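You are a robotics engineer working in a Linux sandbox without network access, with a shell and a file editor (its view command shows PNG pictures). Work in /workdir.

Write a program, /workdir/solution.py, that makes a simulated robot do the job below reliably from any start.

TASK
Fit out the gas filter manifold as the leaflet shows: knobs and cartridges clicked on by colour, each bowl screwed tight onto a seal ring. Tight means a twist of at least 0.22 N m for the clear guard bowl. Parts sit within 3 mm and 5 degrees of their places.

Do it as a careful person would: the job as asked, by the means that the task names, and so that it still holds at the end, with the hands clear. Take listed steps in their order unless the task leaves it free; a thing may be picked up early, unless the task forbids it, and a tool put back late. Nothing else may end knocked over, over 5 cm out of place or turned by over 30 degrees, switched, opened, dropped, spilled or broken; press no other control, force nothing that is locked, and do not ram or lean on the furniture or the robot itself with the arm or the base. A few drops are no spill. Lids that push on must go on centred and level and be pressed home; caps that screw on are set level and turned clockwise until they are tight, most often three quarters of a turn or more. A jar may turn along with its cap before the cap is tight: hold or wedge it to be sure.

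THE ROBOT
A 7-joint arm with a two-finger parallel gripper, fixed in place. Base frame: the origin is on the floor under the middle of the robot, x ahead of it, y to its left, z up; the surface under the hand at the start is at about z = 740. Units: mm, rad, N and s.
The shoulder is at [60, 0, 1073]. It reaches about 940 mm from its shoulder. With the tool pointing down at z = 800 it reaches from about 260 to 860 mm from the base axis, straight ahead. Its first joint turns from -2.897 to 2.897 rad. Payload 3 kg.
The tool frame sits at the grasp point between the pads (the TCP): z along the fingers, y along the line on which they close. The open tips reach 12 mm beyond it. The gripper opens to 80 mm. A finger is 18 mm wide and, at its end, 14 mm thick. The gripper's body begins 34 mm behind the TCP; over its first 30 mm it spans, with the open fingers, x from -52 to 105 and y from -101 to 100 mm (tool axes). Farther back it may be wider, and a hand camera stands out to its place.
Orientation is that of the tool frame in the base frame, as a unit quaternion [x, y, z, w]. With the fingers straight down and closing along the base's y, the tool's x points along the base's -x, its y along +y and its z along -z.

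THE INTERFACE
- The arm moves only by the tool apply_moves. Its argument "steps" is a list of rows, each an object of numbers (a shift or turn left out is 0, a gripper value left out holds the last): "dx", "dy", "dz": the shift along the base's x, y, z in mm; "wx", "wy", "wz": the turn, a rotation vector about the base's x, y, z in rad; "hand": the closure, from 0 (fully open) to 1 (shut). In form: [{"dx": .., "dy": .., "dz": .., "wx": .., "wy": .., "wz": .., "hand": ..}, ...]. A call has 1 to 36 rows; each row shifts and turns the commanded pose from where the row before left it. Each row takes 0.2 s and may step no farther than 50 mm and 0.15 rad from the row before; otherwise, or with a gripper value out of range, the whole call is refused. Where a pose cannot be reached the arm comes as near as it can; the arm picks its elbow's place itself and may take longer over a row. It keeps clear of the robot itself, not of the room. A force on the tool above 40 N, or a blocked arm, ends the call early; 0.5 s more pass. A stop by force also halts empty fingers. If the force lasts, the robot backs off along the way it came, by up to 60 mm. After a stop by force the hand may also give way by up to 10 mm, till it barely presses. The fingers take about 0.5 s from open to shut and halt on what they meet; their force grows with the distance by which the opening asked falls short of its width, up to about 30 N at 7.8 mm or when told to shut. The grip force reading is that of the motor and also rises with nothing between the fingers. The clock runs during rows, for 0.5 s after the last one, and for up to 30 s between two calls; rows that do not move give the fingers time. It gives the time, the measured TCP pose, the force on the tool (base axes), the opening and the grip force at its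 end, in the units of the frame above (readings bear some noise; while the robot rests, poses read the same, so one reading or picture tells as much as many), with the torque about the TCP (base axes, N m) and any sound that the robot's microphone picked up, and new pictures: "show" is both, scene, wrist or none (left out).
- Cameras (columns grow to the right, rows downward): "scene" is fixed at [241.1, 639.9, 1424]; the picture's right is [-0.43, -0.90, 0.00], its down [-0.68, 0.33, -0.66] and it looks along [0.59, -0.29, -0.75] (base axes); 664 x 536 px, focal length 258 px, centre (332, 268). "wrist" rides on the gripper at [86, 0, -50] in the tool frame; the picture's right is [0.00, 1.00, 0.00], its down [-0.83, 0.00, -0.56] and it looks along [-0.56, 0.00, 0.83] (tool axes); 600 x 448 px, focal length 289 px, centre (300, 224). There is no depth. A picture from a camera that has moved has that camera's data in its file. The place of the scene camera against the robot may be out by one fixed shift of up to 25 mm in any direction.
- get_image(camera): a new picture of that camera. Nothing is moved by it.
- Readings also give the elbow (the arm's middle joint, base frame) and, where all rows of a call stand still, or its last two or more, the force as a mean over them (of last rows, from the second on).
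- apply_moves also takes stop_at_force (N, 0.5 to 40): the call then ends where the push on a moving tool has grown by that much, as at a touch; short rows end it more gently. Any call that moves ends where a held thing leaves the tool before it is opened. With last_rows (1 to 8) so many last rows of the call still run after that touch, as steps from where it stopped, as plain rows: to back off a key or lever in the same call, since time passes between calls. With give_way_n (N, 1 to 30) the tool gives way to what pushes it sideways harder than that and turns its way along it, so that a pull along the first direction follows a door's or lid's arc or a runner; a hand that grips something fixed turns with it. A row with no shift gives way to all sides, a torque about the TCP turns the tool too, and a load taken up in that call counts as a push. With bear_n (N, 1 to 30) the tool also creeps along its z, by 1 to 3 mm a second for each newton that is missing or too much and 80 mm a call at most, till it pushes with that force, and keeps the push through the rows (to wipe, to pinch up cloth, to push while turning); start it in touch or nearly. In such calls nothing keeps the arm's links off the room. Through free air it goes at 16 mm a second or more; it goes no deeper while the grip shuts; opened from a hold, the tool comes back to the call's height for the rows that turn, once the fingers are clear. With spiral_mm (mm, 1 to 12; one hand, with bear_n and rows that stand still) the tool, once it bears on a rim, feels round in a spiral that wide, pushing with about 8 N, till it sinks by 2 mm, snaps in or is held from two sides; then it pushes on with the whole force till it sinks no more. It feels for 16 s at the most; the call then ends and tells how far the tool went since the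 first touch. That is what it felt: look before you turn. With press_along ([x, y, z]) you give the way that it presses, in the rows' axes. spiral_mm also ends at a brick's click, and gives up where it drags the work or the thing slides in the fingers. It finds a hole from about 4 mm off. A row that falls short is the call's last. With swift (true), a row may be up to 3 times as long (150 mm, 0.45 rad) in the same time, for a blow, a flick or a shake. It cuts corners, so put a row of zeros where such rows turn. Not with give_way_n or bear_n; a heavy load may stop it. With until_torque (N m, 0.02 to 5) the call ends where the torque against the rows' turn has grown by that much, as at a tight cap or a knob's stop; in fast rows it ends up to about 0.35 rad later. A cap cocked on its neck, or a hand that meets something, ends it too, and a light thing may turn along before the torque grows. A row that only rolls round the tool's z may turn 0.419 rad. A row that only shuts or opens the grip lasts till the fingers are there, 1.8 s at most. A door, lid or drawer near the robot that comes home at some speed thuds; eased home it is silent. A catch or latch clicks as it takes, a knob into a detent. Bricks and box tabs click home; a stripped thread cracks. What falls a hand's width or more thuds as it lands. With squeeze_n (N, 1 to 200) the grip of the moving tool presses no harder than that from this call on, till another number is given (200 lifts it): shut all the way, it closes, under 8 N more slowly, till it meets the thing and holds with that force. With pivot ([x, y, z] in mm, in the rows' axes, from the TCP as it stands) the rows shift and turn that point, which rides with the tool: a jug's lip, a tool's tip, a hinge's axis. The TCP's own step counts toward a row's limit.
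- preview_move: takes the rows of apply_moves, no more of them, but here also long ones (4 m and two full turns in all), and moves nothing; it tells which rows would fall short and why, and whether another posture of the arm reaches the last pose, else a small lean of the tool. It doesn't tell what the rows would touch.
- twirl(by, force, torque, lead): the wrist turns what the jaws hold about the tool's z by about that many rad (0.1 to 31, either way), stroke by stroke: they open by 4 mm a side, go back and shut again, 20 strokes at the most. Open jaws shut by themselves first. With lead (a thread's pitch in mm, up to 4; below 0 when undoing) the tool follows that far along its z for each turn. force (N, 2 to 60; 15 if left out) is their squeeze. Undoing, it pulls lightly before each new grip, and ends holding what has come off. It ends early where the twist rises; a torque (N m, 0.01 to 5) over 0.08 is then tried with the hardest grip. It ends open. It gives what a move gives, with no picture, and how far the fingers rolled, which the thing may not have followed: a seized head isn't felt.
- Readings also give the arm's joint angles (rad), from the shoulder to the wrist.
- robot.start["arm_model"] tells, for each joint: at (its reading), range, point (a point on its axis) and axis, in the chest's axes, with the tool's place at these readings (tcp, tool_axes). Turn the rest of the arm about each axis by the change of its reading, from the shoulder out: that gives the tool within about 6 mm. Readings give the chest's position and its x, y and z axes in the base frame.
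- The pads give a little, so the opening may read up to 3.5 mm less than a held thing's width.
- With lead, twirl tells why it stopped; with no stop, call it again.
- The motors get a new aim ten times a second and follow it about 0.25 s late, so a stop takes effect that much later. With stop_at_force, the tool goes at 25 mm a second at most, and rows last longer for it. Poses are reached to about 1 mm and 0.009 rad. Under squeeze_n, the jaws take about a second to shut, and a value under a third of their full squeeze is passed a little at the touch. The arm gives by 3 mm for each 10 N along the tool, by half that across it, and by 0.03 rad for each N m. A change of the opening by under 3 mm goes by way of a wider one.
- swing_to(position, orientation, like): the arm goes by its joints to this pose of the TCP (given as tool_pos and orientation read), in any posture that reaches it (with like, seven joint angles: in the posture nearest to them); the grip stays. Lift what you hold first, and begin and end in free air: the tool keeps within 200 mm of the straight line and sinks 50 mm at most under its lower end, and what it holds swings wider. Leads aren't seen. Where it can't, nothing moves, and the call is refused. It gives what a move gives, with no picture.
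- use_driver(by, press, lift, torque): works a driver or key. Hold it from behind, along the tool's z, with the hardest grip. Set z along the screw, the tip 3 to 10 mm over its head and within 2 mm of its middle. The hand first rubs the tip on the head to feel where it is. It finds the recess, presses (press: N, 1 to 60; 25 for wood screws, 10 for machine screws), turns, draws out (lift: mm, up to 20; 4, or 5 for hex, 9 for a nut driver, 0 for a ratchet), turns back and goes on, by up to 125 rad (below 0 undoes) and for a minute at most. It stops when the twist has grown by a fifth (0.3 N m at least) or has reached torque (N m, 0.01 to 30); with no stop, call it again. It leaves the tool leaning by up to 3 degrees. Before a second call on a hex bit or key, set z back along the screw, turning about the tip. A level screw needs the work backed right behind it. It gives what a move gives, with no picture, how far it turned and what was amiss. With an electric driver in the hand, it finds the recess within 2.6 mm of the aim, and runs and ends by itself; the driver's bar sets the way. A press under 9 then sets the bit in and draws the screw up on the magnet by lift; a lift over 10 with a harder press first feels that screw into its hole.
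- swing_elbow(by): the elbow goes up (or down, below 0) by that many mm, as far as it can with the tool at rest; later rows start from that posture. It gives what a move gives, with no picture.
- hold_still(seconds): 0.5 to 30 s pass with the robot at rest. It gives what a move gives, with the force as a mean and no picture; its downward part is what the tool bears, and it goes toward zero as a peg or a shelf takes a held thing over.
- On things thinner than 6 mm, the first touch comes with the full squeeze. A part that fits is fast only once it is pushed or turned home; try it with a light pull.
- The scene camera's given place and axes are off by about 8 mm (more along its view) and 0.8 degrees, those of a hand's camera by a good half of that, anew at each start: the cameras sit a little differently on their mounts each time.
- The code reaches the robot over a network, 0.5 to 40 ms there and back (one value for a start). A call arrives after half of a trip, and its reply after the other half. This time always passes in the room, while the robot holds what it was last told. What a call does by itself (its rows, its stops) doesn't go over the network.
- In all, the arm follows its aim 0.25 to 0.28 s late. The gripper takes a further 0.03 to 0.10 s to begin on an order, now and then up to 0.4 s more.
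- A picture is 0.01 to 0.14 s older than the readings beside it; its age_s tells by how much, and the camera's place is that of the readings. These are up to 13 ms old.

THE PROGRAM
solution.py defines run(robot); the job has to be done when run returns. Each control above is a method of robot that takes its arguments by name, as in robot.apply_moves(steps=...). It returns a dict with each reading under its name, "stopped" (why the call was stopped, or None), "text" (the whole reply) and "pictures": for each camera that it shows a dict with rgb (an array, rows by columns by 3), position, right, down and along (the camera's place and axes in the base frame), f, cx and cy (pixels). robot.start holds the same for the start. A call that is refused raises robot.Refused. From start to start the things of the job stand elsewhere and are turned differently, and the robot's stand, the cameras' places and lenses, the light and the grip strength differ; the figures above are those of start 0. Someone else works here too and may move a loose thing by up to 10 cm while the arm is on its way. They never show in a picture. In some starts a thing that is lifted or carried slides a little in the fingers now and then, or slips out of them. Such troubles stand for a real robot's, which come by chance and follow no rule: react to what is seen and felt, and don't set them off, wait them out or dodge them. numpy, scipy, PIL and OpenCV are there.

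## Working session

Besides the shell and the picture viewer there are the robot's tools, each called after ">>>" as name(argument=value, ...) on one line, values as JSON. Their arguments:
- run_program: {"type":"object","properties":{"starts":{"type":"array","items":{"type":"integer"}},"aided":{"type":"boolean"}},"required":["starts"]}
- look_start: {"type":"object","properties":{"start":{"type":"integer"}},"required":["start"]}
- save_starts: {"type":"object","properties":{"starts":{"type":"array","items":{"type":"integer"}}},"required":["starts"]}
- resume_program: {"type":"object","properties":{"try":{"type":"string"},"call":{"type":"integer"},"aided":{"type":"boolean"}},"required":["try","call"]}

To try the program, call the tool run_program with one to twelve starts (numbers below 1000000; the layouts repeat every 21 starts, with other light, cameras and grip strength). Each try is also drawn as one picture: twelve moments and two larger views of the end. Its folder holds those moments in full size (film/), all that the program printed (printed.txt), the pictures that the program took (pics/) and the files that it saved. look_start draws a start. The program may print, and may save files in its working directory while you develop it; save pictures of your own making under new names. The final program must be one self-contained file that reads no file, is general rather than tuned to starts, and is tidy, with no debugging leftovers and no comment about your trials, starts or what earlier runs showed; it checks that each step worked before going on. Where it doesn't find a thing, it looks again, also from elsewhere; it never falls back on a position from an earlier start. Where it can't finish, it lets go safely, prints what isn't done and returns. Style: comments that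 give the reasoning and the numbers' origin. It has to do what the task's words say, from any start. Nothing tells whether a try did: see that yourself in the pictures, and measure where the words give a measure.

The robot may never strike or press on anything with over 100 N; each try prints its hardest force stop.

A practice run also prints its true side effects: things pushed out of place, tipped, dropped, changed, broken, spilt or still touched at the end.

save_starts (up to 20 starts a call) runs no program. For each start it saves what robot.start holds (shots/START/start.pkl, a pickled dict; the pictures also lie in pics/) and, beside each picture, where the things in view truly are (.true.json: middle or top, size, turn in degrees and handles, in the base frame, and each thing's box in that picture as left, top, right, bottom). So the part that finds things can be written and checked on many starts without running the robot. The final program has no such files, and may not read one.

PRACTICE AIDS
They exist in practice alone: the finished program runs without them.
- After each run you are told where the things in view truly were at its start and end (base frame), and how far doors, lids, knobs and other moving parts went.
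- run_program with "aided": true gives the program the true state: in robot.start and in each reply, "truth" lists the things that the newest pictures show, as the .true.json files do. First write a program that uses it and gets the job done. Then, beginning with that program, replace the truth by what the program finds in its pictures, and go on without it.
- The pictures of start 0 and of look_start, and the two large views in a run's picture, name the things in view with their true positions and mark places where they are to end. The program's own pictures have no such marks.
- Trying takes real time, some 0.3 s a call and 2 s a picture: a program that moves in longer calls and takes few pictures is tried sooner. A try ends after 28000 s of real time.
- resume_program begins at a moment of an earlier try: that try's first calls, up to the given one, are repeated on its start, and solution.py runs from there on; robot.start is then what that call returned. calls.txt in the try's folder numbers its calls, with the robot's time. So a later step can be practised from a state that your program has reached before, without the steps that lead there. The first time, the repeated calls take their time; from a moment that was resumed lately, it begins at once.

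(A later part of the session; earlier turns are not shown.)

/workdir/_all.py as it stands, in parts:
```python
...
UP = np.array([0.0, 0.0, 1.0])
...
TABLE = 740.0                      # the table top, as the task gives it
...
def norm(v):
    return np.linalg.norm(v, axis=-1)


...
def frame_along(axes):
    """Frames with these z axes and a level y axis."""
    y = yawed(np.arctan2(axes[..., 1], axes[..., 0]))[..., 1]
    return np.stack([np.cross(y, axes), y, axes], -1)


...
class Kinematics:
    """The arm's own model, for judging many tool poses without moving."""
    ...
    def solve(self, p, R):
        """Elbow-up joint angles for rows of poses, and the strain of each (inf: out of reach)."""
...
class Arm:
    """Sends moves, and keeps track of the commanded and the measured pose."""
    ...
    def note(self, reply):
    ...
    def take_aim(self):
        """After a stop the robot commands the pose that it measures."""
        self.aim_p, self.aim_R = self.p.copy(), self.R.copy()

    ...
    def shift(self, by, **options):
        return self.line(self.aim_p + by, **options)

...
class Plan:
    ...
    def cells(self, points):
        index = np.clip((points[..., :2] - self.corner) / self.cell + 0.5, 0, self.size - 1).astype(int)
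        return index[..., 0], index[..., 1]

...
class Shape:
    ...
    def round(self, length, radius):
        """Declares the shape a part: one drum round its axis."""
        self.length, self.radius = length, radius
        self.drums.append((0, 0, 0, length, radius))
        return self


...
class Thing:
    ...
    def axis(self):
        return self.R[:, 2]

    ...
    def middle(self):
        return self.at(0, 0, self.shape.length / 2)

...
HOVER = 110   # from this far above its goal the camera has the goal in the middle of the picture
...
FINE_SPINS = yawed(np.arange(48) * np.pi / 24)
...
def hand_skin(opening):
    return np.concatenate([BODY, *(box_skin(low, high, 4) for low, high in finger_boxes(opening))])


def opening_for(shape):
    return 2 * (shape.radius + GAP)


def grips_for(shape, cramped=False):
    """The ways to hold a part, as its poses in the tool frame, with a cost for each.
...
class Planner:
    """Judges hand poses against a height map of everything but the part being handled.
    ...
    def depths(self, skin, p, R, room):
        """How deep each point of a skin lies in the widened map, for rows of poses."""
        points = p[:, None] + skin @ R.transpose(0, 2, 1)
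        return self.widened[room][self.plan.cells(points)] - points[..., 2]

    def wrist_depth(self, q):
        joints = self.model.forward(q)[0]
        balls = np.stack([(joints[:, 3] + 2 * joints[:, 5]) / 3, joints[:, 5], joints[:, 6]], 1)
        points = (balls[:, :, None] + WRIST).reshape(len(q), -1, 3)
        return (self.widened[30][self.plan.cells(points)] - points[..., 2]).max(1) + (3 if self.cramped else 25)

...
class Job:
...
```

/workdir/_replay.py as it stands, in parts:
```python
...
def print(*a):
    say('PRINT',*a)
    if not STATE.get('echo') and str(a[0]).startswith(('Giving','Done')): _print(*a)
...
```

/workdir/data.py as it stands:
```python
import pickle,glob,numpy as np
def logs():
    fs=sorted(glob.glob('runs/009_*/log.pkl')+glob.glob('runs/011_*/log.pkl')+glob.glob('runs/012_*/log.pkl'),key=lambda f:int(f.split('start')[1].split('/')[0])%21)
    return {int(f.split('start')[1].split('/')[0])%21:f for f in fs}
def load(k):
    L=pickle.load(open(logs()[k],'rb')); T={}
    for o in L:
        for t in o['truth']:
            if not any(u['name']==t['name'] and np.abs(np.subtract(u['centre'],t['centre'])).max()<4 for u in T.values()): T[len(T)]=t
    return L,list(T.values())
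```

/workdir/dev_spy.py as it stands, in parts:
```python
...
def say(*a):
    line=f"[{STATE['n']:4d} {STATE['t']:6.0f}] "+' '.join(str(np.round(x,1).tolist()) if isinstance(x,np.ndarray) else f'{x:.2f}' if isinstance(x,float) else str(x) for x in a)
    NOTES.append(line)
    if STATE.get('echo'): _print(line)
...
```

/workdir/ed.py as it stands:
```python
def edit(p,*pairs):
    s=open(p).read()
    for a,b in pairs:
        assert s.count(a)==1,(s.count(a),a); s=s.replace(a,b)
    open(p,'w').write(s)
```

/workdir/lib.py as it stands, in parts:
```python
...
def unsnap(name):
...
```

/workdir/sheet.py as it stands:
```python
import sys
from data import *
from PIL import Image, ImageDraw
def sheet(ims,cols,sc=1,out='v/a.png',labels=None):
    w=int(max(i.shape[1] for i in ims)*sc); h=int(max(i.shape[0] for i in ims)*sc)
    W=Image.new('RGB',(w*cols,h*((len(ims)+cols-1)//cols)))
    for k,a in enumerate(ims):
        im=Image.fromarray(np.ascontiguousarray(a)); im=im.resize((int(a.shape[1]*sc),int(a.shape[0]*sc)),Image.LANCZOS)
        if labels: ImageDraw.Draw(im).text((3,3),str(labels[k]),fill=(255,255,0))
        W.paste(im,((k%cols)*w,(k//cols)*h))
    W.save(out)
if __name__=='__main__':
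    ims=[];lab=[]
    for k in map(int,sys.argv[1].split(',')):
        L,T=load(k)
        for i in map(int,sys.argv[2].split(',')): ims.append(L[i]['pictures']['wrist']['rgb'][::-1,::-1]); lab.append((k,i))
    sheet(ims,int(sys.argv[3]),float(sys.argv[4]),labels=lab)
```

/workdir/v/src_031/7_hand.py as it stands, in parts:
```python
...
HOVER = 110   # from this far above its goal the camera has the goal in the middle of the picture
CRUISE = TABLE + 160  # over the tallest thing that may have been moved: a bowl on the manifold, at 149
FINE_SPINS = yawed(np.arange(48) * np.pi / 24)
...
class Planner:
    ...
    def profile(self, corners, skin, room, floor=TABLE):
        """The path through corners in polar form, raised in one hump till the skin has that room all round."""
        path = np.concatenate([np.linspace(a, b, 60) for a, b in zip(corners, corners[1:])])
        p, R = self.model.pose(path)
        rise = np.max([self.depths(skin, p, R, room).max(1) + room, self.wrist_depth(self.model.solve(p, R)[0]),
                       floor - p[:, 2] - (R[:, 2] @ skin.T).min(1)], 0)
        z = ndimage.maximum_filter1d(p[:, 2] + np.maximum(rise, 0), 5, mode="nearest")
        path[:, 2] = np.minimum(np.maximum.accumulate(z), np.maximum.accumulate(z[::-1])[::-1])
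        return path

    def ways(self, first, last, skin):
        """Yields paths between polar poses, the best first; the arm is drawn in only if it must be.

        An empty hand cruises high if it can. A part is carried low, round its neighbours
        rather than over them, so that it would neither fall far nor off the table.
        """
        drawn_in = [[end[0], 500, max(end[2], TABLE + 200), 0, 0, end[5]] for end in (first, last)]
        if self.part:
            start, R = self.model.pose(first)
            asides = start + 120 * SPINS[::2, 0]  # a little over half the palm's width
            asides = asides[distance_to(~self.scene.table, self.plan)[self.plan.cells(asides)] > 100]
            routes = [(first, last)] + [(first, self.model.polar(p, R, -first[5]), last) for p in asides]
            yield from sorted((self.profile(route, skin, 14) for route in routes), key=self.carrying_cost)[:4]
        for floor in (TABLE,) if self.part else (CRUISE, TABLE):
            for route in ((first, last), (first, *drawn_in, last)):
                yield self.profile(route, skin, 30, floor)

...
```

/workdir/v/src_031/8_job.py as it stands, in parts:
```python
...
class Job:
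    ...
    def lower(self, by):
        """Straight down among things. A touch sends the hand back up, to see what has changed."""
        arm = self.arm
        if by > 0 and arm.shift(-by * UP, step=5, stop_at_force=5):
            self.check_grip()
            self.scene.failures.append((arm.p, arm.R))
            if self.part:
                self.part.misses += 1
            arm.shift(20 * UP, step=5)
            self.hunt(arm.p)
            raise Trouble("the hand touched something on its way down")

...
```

View /tmp/l.png

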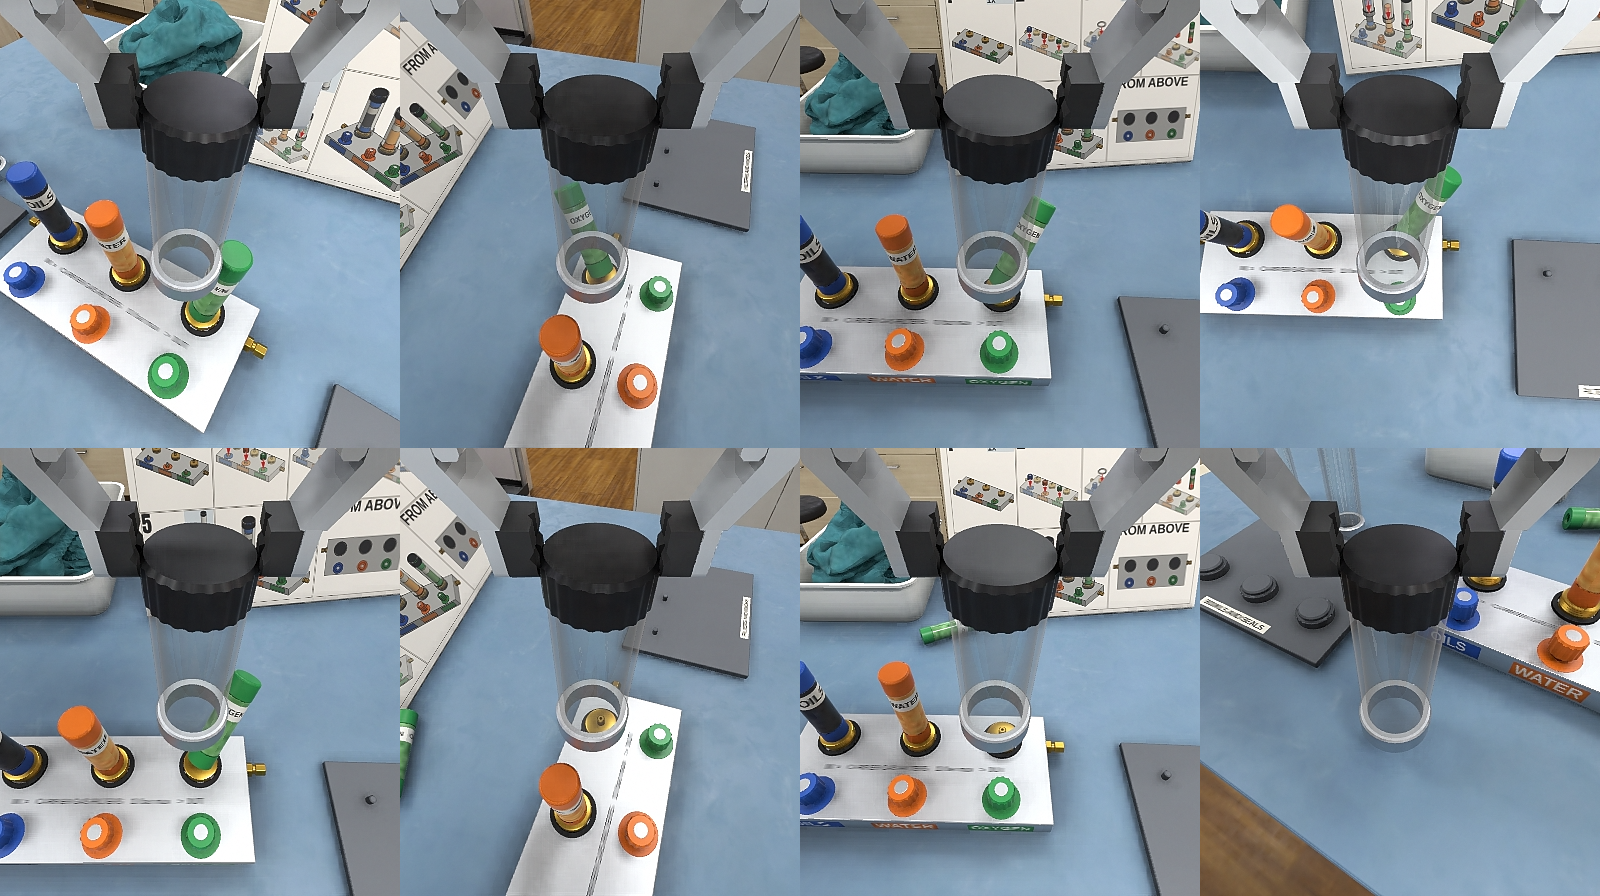

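```bash
cd /workdir
cat runs/02[1236]_*/notes.txt runs/029_*/notes.txt runs/031_*/notes.txt | grep "  held" | awk '{for(i=1;i<=NF;i++) if($i=="slide" && $(i+1)<-0.1) print int(-$(i+1)+0.5)}' | sort -n | uniq -c | tr '\n' ';'; echo; grep -c "touched something" runs/0[23]*/notes.txt | grep -v ":0"; grep -n "heard" runs/0[23]*/notes.txt | grep -v "heard snap" | awk '{$1="";$2="";$3=""; print}' | sort | uniq -c | sort -rn | head; grep -l "heard.*pop" runs/0[23]*/notes.txt; cat t_133b.py | head -40; cat snap.py
```

```text
      1 1;      3 2;      5 3;      3 4;      2 5;      1 6;      1 7;      1 9;      3 11;      2 12;      1 13;      2 14;      1 15;      1 16;      1 17;
runs/022_start106/notes.txt:20
runs/026_start148/notes.txt:2
runs/031_start161/notes.txt:2
      2    heard thud
      2    heard pop
      1    heard thud, thud
runs/022_start106/notes.txt
runs/031_start161/notes.txt
from lib import *
S,mount=unsnap('133'); K=Kinematics(pickle.load(open('shots/133/start.pkl','rb')))
q=S.parts[0]
for kind,mk in (('knob',knob),('cartridge',cartridge)):
    for c,y in STATIONS.items():
        seat=(SEATS[kind][0],y,SEATS[kind][1]); S.parts.append(Thing(mk(c),S.manifold.at(*seat),S.manifold.R,seat))
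for y in (-88,0):
    seat=(SEATS['bowl'][0],y,SEATS['bowl'][1]); S.parts.append(Thing(bowl(),S.manifold.at(*seat),S.manifold.R,seat))
P=Planner(S,K,q)
grips,costs=grips_for(q.shape); print(len(grips))
p,R=q.p[None],frame_along(q.axis)[None]
grip_p, grip_R = np.array([grip.p for grip in grips]), np.array([grip.R.T for grip in grips])
tool_R = (R[:, None] @ SPINS) @ grip_R[:, None, None]
tool_p = p[:, None] - np.einsum("gksij,gj->gksi", tool_R, grip_p)
tried = np.argwhere((tool_R[..., 2, 2] < -np.cos(1.2)) & (np.abs(tool_R[..., 2, 1]) < 0.75))
tp,tR=tool_p[tuple(tried.T)],tool_R[tuple(tried.T)]
skin=hand_skin(opening_for(q.shape))
sunk=P.depths(skin,tp,tR,2).max(1); qq,strain=K.solve(tp,tR); hover=K.solve(tp+HOVER*UP,tR)[1]; wd=P.wrist_depth(qq)
for i,(g,_,s) in enumerate(tried):
    if np.isfinite(strain[i]) and sunk[i]<15 or sunk[i]<0:
        G=grips[g]; print(f"slant{np.degrees(np.arctan2(-G.axis[0],-G.axis[2])):5.0f} h{-(G.p@G.axis):5.0f} side{tR[i,2,1]:5.2f} lean{np.arccos(-tR[i,2,2]):.2f} sunk{sunk[i]:6.1f} strain{strain[i]:4.1f} hover{hover[i]:4.1f} wrist{wd[i]:5.0f}",np.round(qq[i],1))
# dev: snap.py run call -> replays a run to that call and pickles the scene as plain data (v/snap_run_call.pkl)
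import sys,pickle
from replay import *
d,n=sys.argv[1],int(sys.argv[2])
ns=replay('runs/'+d,n,echo=False); j=ns['JOB']; s=j.scene
th=lambda t:dict(kind=t.shape.kind,colour=t.shape.colour,p=t.p,R=t.R,standing=t.standing,seat=t.seat,drums=t.shape.drums)
pickle.dump(dict(mount=j.mount,manifold=th(s.manifold),boards=[th(b) for b in s.boards],parts=[th(q) for q in s.parts],failures=s.failures,
  maps={k:getattr(s,k) for k in('table','bare','heaps','into_heap')},corner=s.plan.corner,grip=j.grip and th(j.grip)),open(f'v/snap_{d}_{n}.pkl','wb'))
```

```bash
cd /workdir && cat lib.py; cat t_cover.py; cat t_cover_plot.py; python3 snap.py 031_start161 479; ls v/*.pkl | head -30
```

```text
# dev: loads src into one namespace
import glob
exec(compile(''.join(open(f).read() for f in sorted(glob.glob('/workdir/src/[0-9]*.py'))),'/workdir/_all.py','exec'))
open('/workdir/_all.py','w').write(''.join(open(f).read() for f in sorted(glob.glob('/workdir/src/[0-9]*.py'))))
from data import logs,load
from sheet import sheet
import time,sys,pickle
np.set_printoptions(precision=2,suppress=True,linewidth=200)
class FakeArm:
    def __init__(s,o): s.p=np.array(o['tool_pos'],float); s.R=Rotation.from_quat(o['orientation']).as_matrix(); s.width=o['gripper_width']
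def mkview(o,mount): return View(o['pictures']['wrist'],FakeArm(o),mount)
def overlay(view,things,zoom=1,centre=None,half=None):
    im=view.rgb.copy(); im[~view.open]=im[~view.open]//2+np.uint8([60,0,60])
    x0=y0=0
    if centre is not None:
        c=view.project(centre); x0=int(np.clip(c[0]-half,0,600-2*half)); y0=int(np.clip(c[1]-half,0,448-2*half)); im=im[y0:y0+2*half,x0:x0+2*half]
    im=cv2.resize(im,None,fx=zoom,fy=zoom,interpolation=cv2.INTER_CUBIC)
    for t in things:
        P,N,S=t.shape.outline(t.p[None],t.R[None],view.eye)
        for u in view.project(P[0][S[0]]):
            u=(u-[x0,y0]+.5)*zoom-.5
            if abs(u).max()<5000: cv2.circle(im,tuple(np.int32(np.round(u*16))),int(16*(0.7 if zoom<2 else 1.3)),(255,255,0) if t.shape.kind!='manifold' else (255,0,255),-1,cv2.LINE_AA,4)
    return im[::-1,::-1]
MK={'knob':lambda c:knob(c),'cartridge':lambda c:cartridge(c),'bowl':lambda c:bowl(),'ring':lambda c:ring(),'manifold':lambda c:manifold()}
def unsnap(name):
    D=pickle.load(open(f'/workdir/v/snap_{name}.pkl','rb'))
    def th(t):
        shape=MK[t['kind']](t['colour']) if t['kind']!='board' else board(t['drums'][0][0],t['drums'][0][4],t['drums'][0][3])
        q=Thing(shape,t['p'],t['R'],t['seat']); q.standing=t['standing']; return q
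    S=Scene(th(D['manifold']),np.random.default_rng(0)); S.plan.corner=D['corner']; S.boards=[th(b) for b in D['boards']]; S.parts=[th(q) for q in D['parts']]; S.failures=D['failures']
    for k,v in D['maps'].items(): setattr(S,k,v)
    return S,D['mount']
# dev: where on the table can a lying part be gripped?
from lib import *
from t_plan import scene
import t_plan
def fill(S,kind):
    S.parts=[]
    order=list(SEATS)
    for k in order[:order.index(kind)+1]:
        for c,y in STATIONS.items():
            if k==kind and c=='blue': continue
            seat=(SEATS[k][0],y,SEATS[k][1]); S.parts.append(Thing(MK[k](c),S.manifold.at(*seat),S.manifold.R,seat))
def samples(S,kind,n,rnd):
    base=np.maximum(S.relief([S.manifold,*S.boards]),S.heaps); out=[]
    while len(out)<n:
        shape=MK[kind]('blue'); a=rnd.uniform(0,2*np.pi); ax=np.array([np.cos(a),np.sin(a),0])
        m=S.manifold.at(rnd.uniform(-200,230),rnd.uniform(-330,330),shape.radius)
        q=Thing(shape,m-ax*shape.length/2,frame_along(ax))
        if kind=='ring': q=Thing(shape,np.r_[m[:2],TABLE],np.eye(3)); q.standing=True
        c=S.plan.cells(q.skin(4)); h=base[c]
        if not S.table[c].all() or h.max()>TABLE+11 or h.max()-h.min()>1: continue
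        q.p[2]+=h.max()-TABLE; out.append(q)
    return out
if __name__=='__main__':
    kind=sys.argv[1]; res=[]
    for k in map(int,sys.argv[2:]):
        S,K=scene(k); fill(S,kind); rnd=np.random.default_rng(k); t0=time.time(); ok=[]; ok0=[]; tm=0
        for q in samples(S,kind,40,rnd):
            P=Planner(S,K,q); grips,costs=grips_for(q.shape)
            good=np.isfinite(P.reach(grips,q.p[None],frame_along(q.axis)[None],-0.8)[0]).any(); ok0.append(good)
            if not good: t1=time.time(); good=bool(Planner(S,K,q,True).choose_grip(None)); tm=max(tm,time.time()-t1)
            ok.append(good)
            l=(q.middle-S.manifold.p)@S.manifold.R; res.append((k,l,q.axis@S.manifold.R,good,norm(q.middle[:2]-K.shoulder[:2])))
        print(k,kind,np.mean(ok0),np.mean(ok),round(tm,1),round(time.time()-t0),flush=True)
    pickle.dump(res,open(f'/tmp/cover_{kind}.pkl','wb'))
import pickle,numpy as np,cv2,sys
ims=[]
for kind in sys.argv[1:]:
    res=pickle.load(open(f'/tmp/cover_{kind}.pkl','rb')); im=np.full((600,800,3),255,np.uint8)
    P=lambda x,y:(int(400-y),int(300-x))
    cv2.rectangle(im,P(57,135),P(-57,-135),(0,0,0),1)
    for y in(-88,0,88): cv2.circle(im,P(25,y),20,(0,0,0),1)
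    for k,l,a,good,r in res:
        col=(0,170,0) if good else (0,0,255)
        h=25 if kind in('bowl','cartridge') else 6
        cv2.line(im,P(*(l[:2]-h*a[:2])),P(*(l[:2]+h*a[:2])),col,1 if good else 2,cv2.LINE_AA)
        if not good: cv2.putText(im,f'{k}:{r:.0f}',P(*l[:2]),0,.35,(0,0,0),1,cv2.LINE_AA)
    cv2.putText(im,kind,(5,20),0,.7,(0,0,0),1); ims.append(im)
cv2.imwrite('/tmp/cover.png',np.concatenate(ims,1))
v/ghost.pkl
v/ghost_018_start0.pkl
v/ghost_018_start9.pkl
v/held.pkl
v/held_022_start106.pkl
v/hold0.pkl
v/hold1.pkl
v/hunts_015_start10.pkl
v/hunts_015_start2.pkl
v/hunts_015_start5.pkl
v/hunts_018_start0.pkl
v/hunts_018_start14.pkl
v/hunts_018_start16.pkl
v/hunts_018_start19.pkl
v/hunts_018_start3.pkl
v/hunts_018_start5.pkl
v/hunts_018_start8.pkl
v/hunts_018_start9.pkl
v/insp43.pkl
v/insp55.pkl
v/parts0.pkl
v/parts1.pkl
v/parts10.pkl
v/parts11.pkl
v/parts12.pkl
v/parts13.pkl
v/parts14.pkl
v/parts15.pkl
v/parts16.pkl
v/parts17.pkl
```

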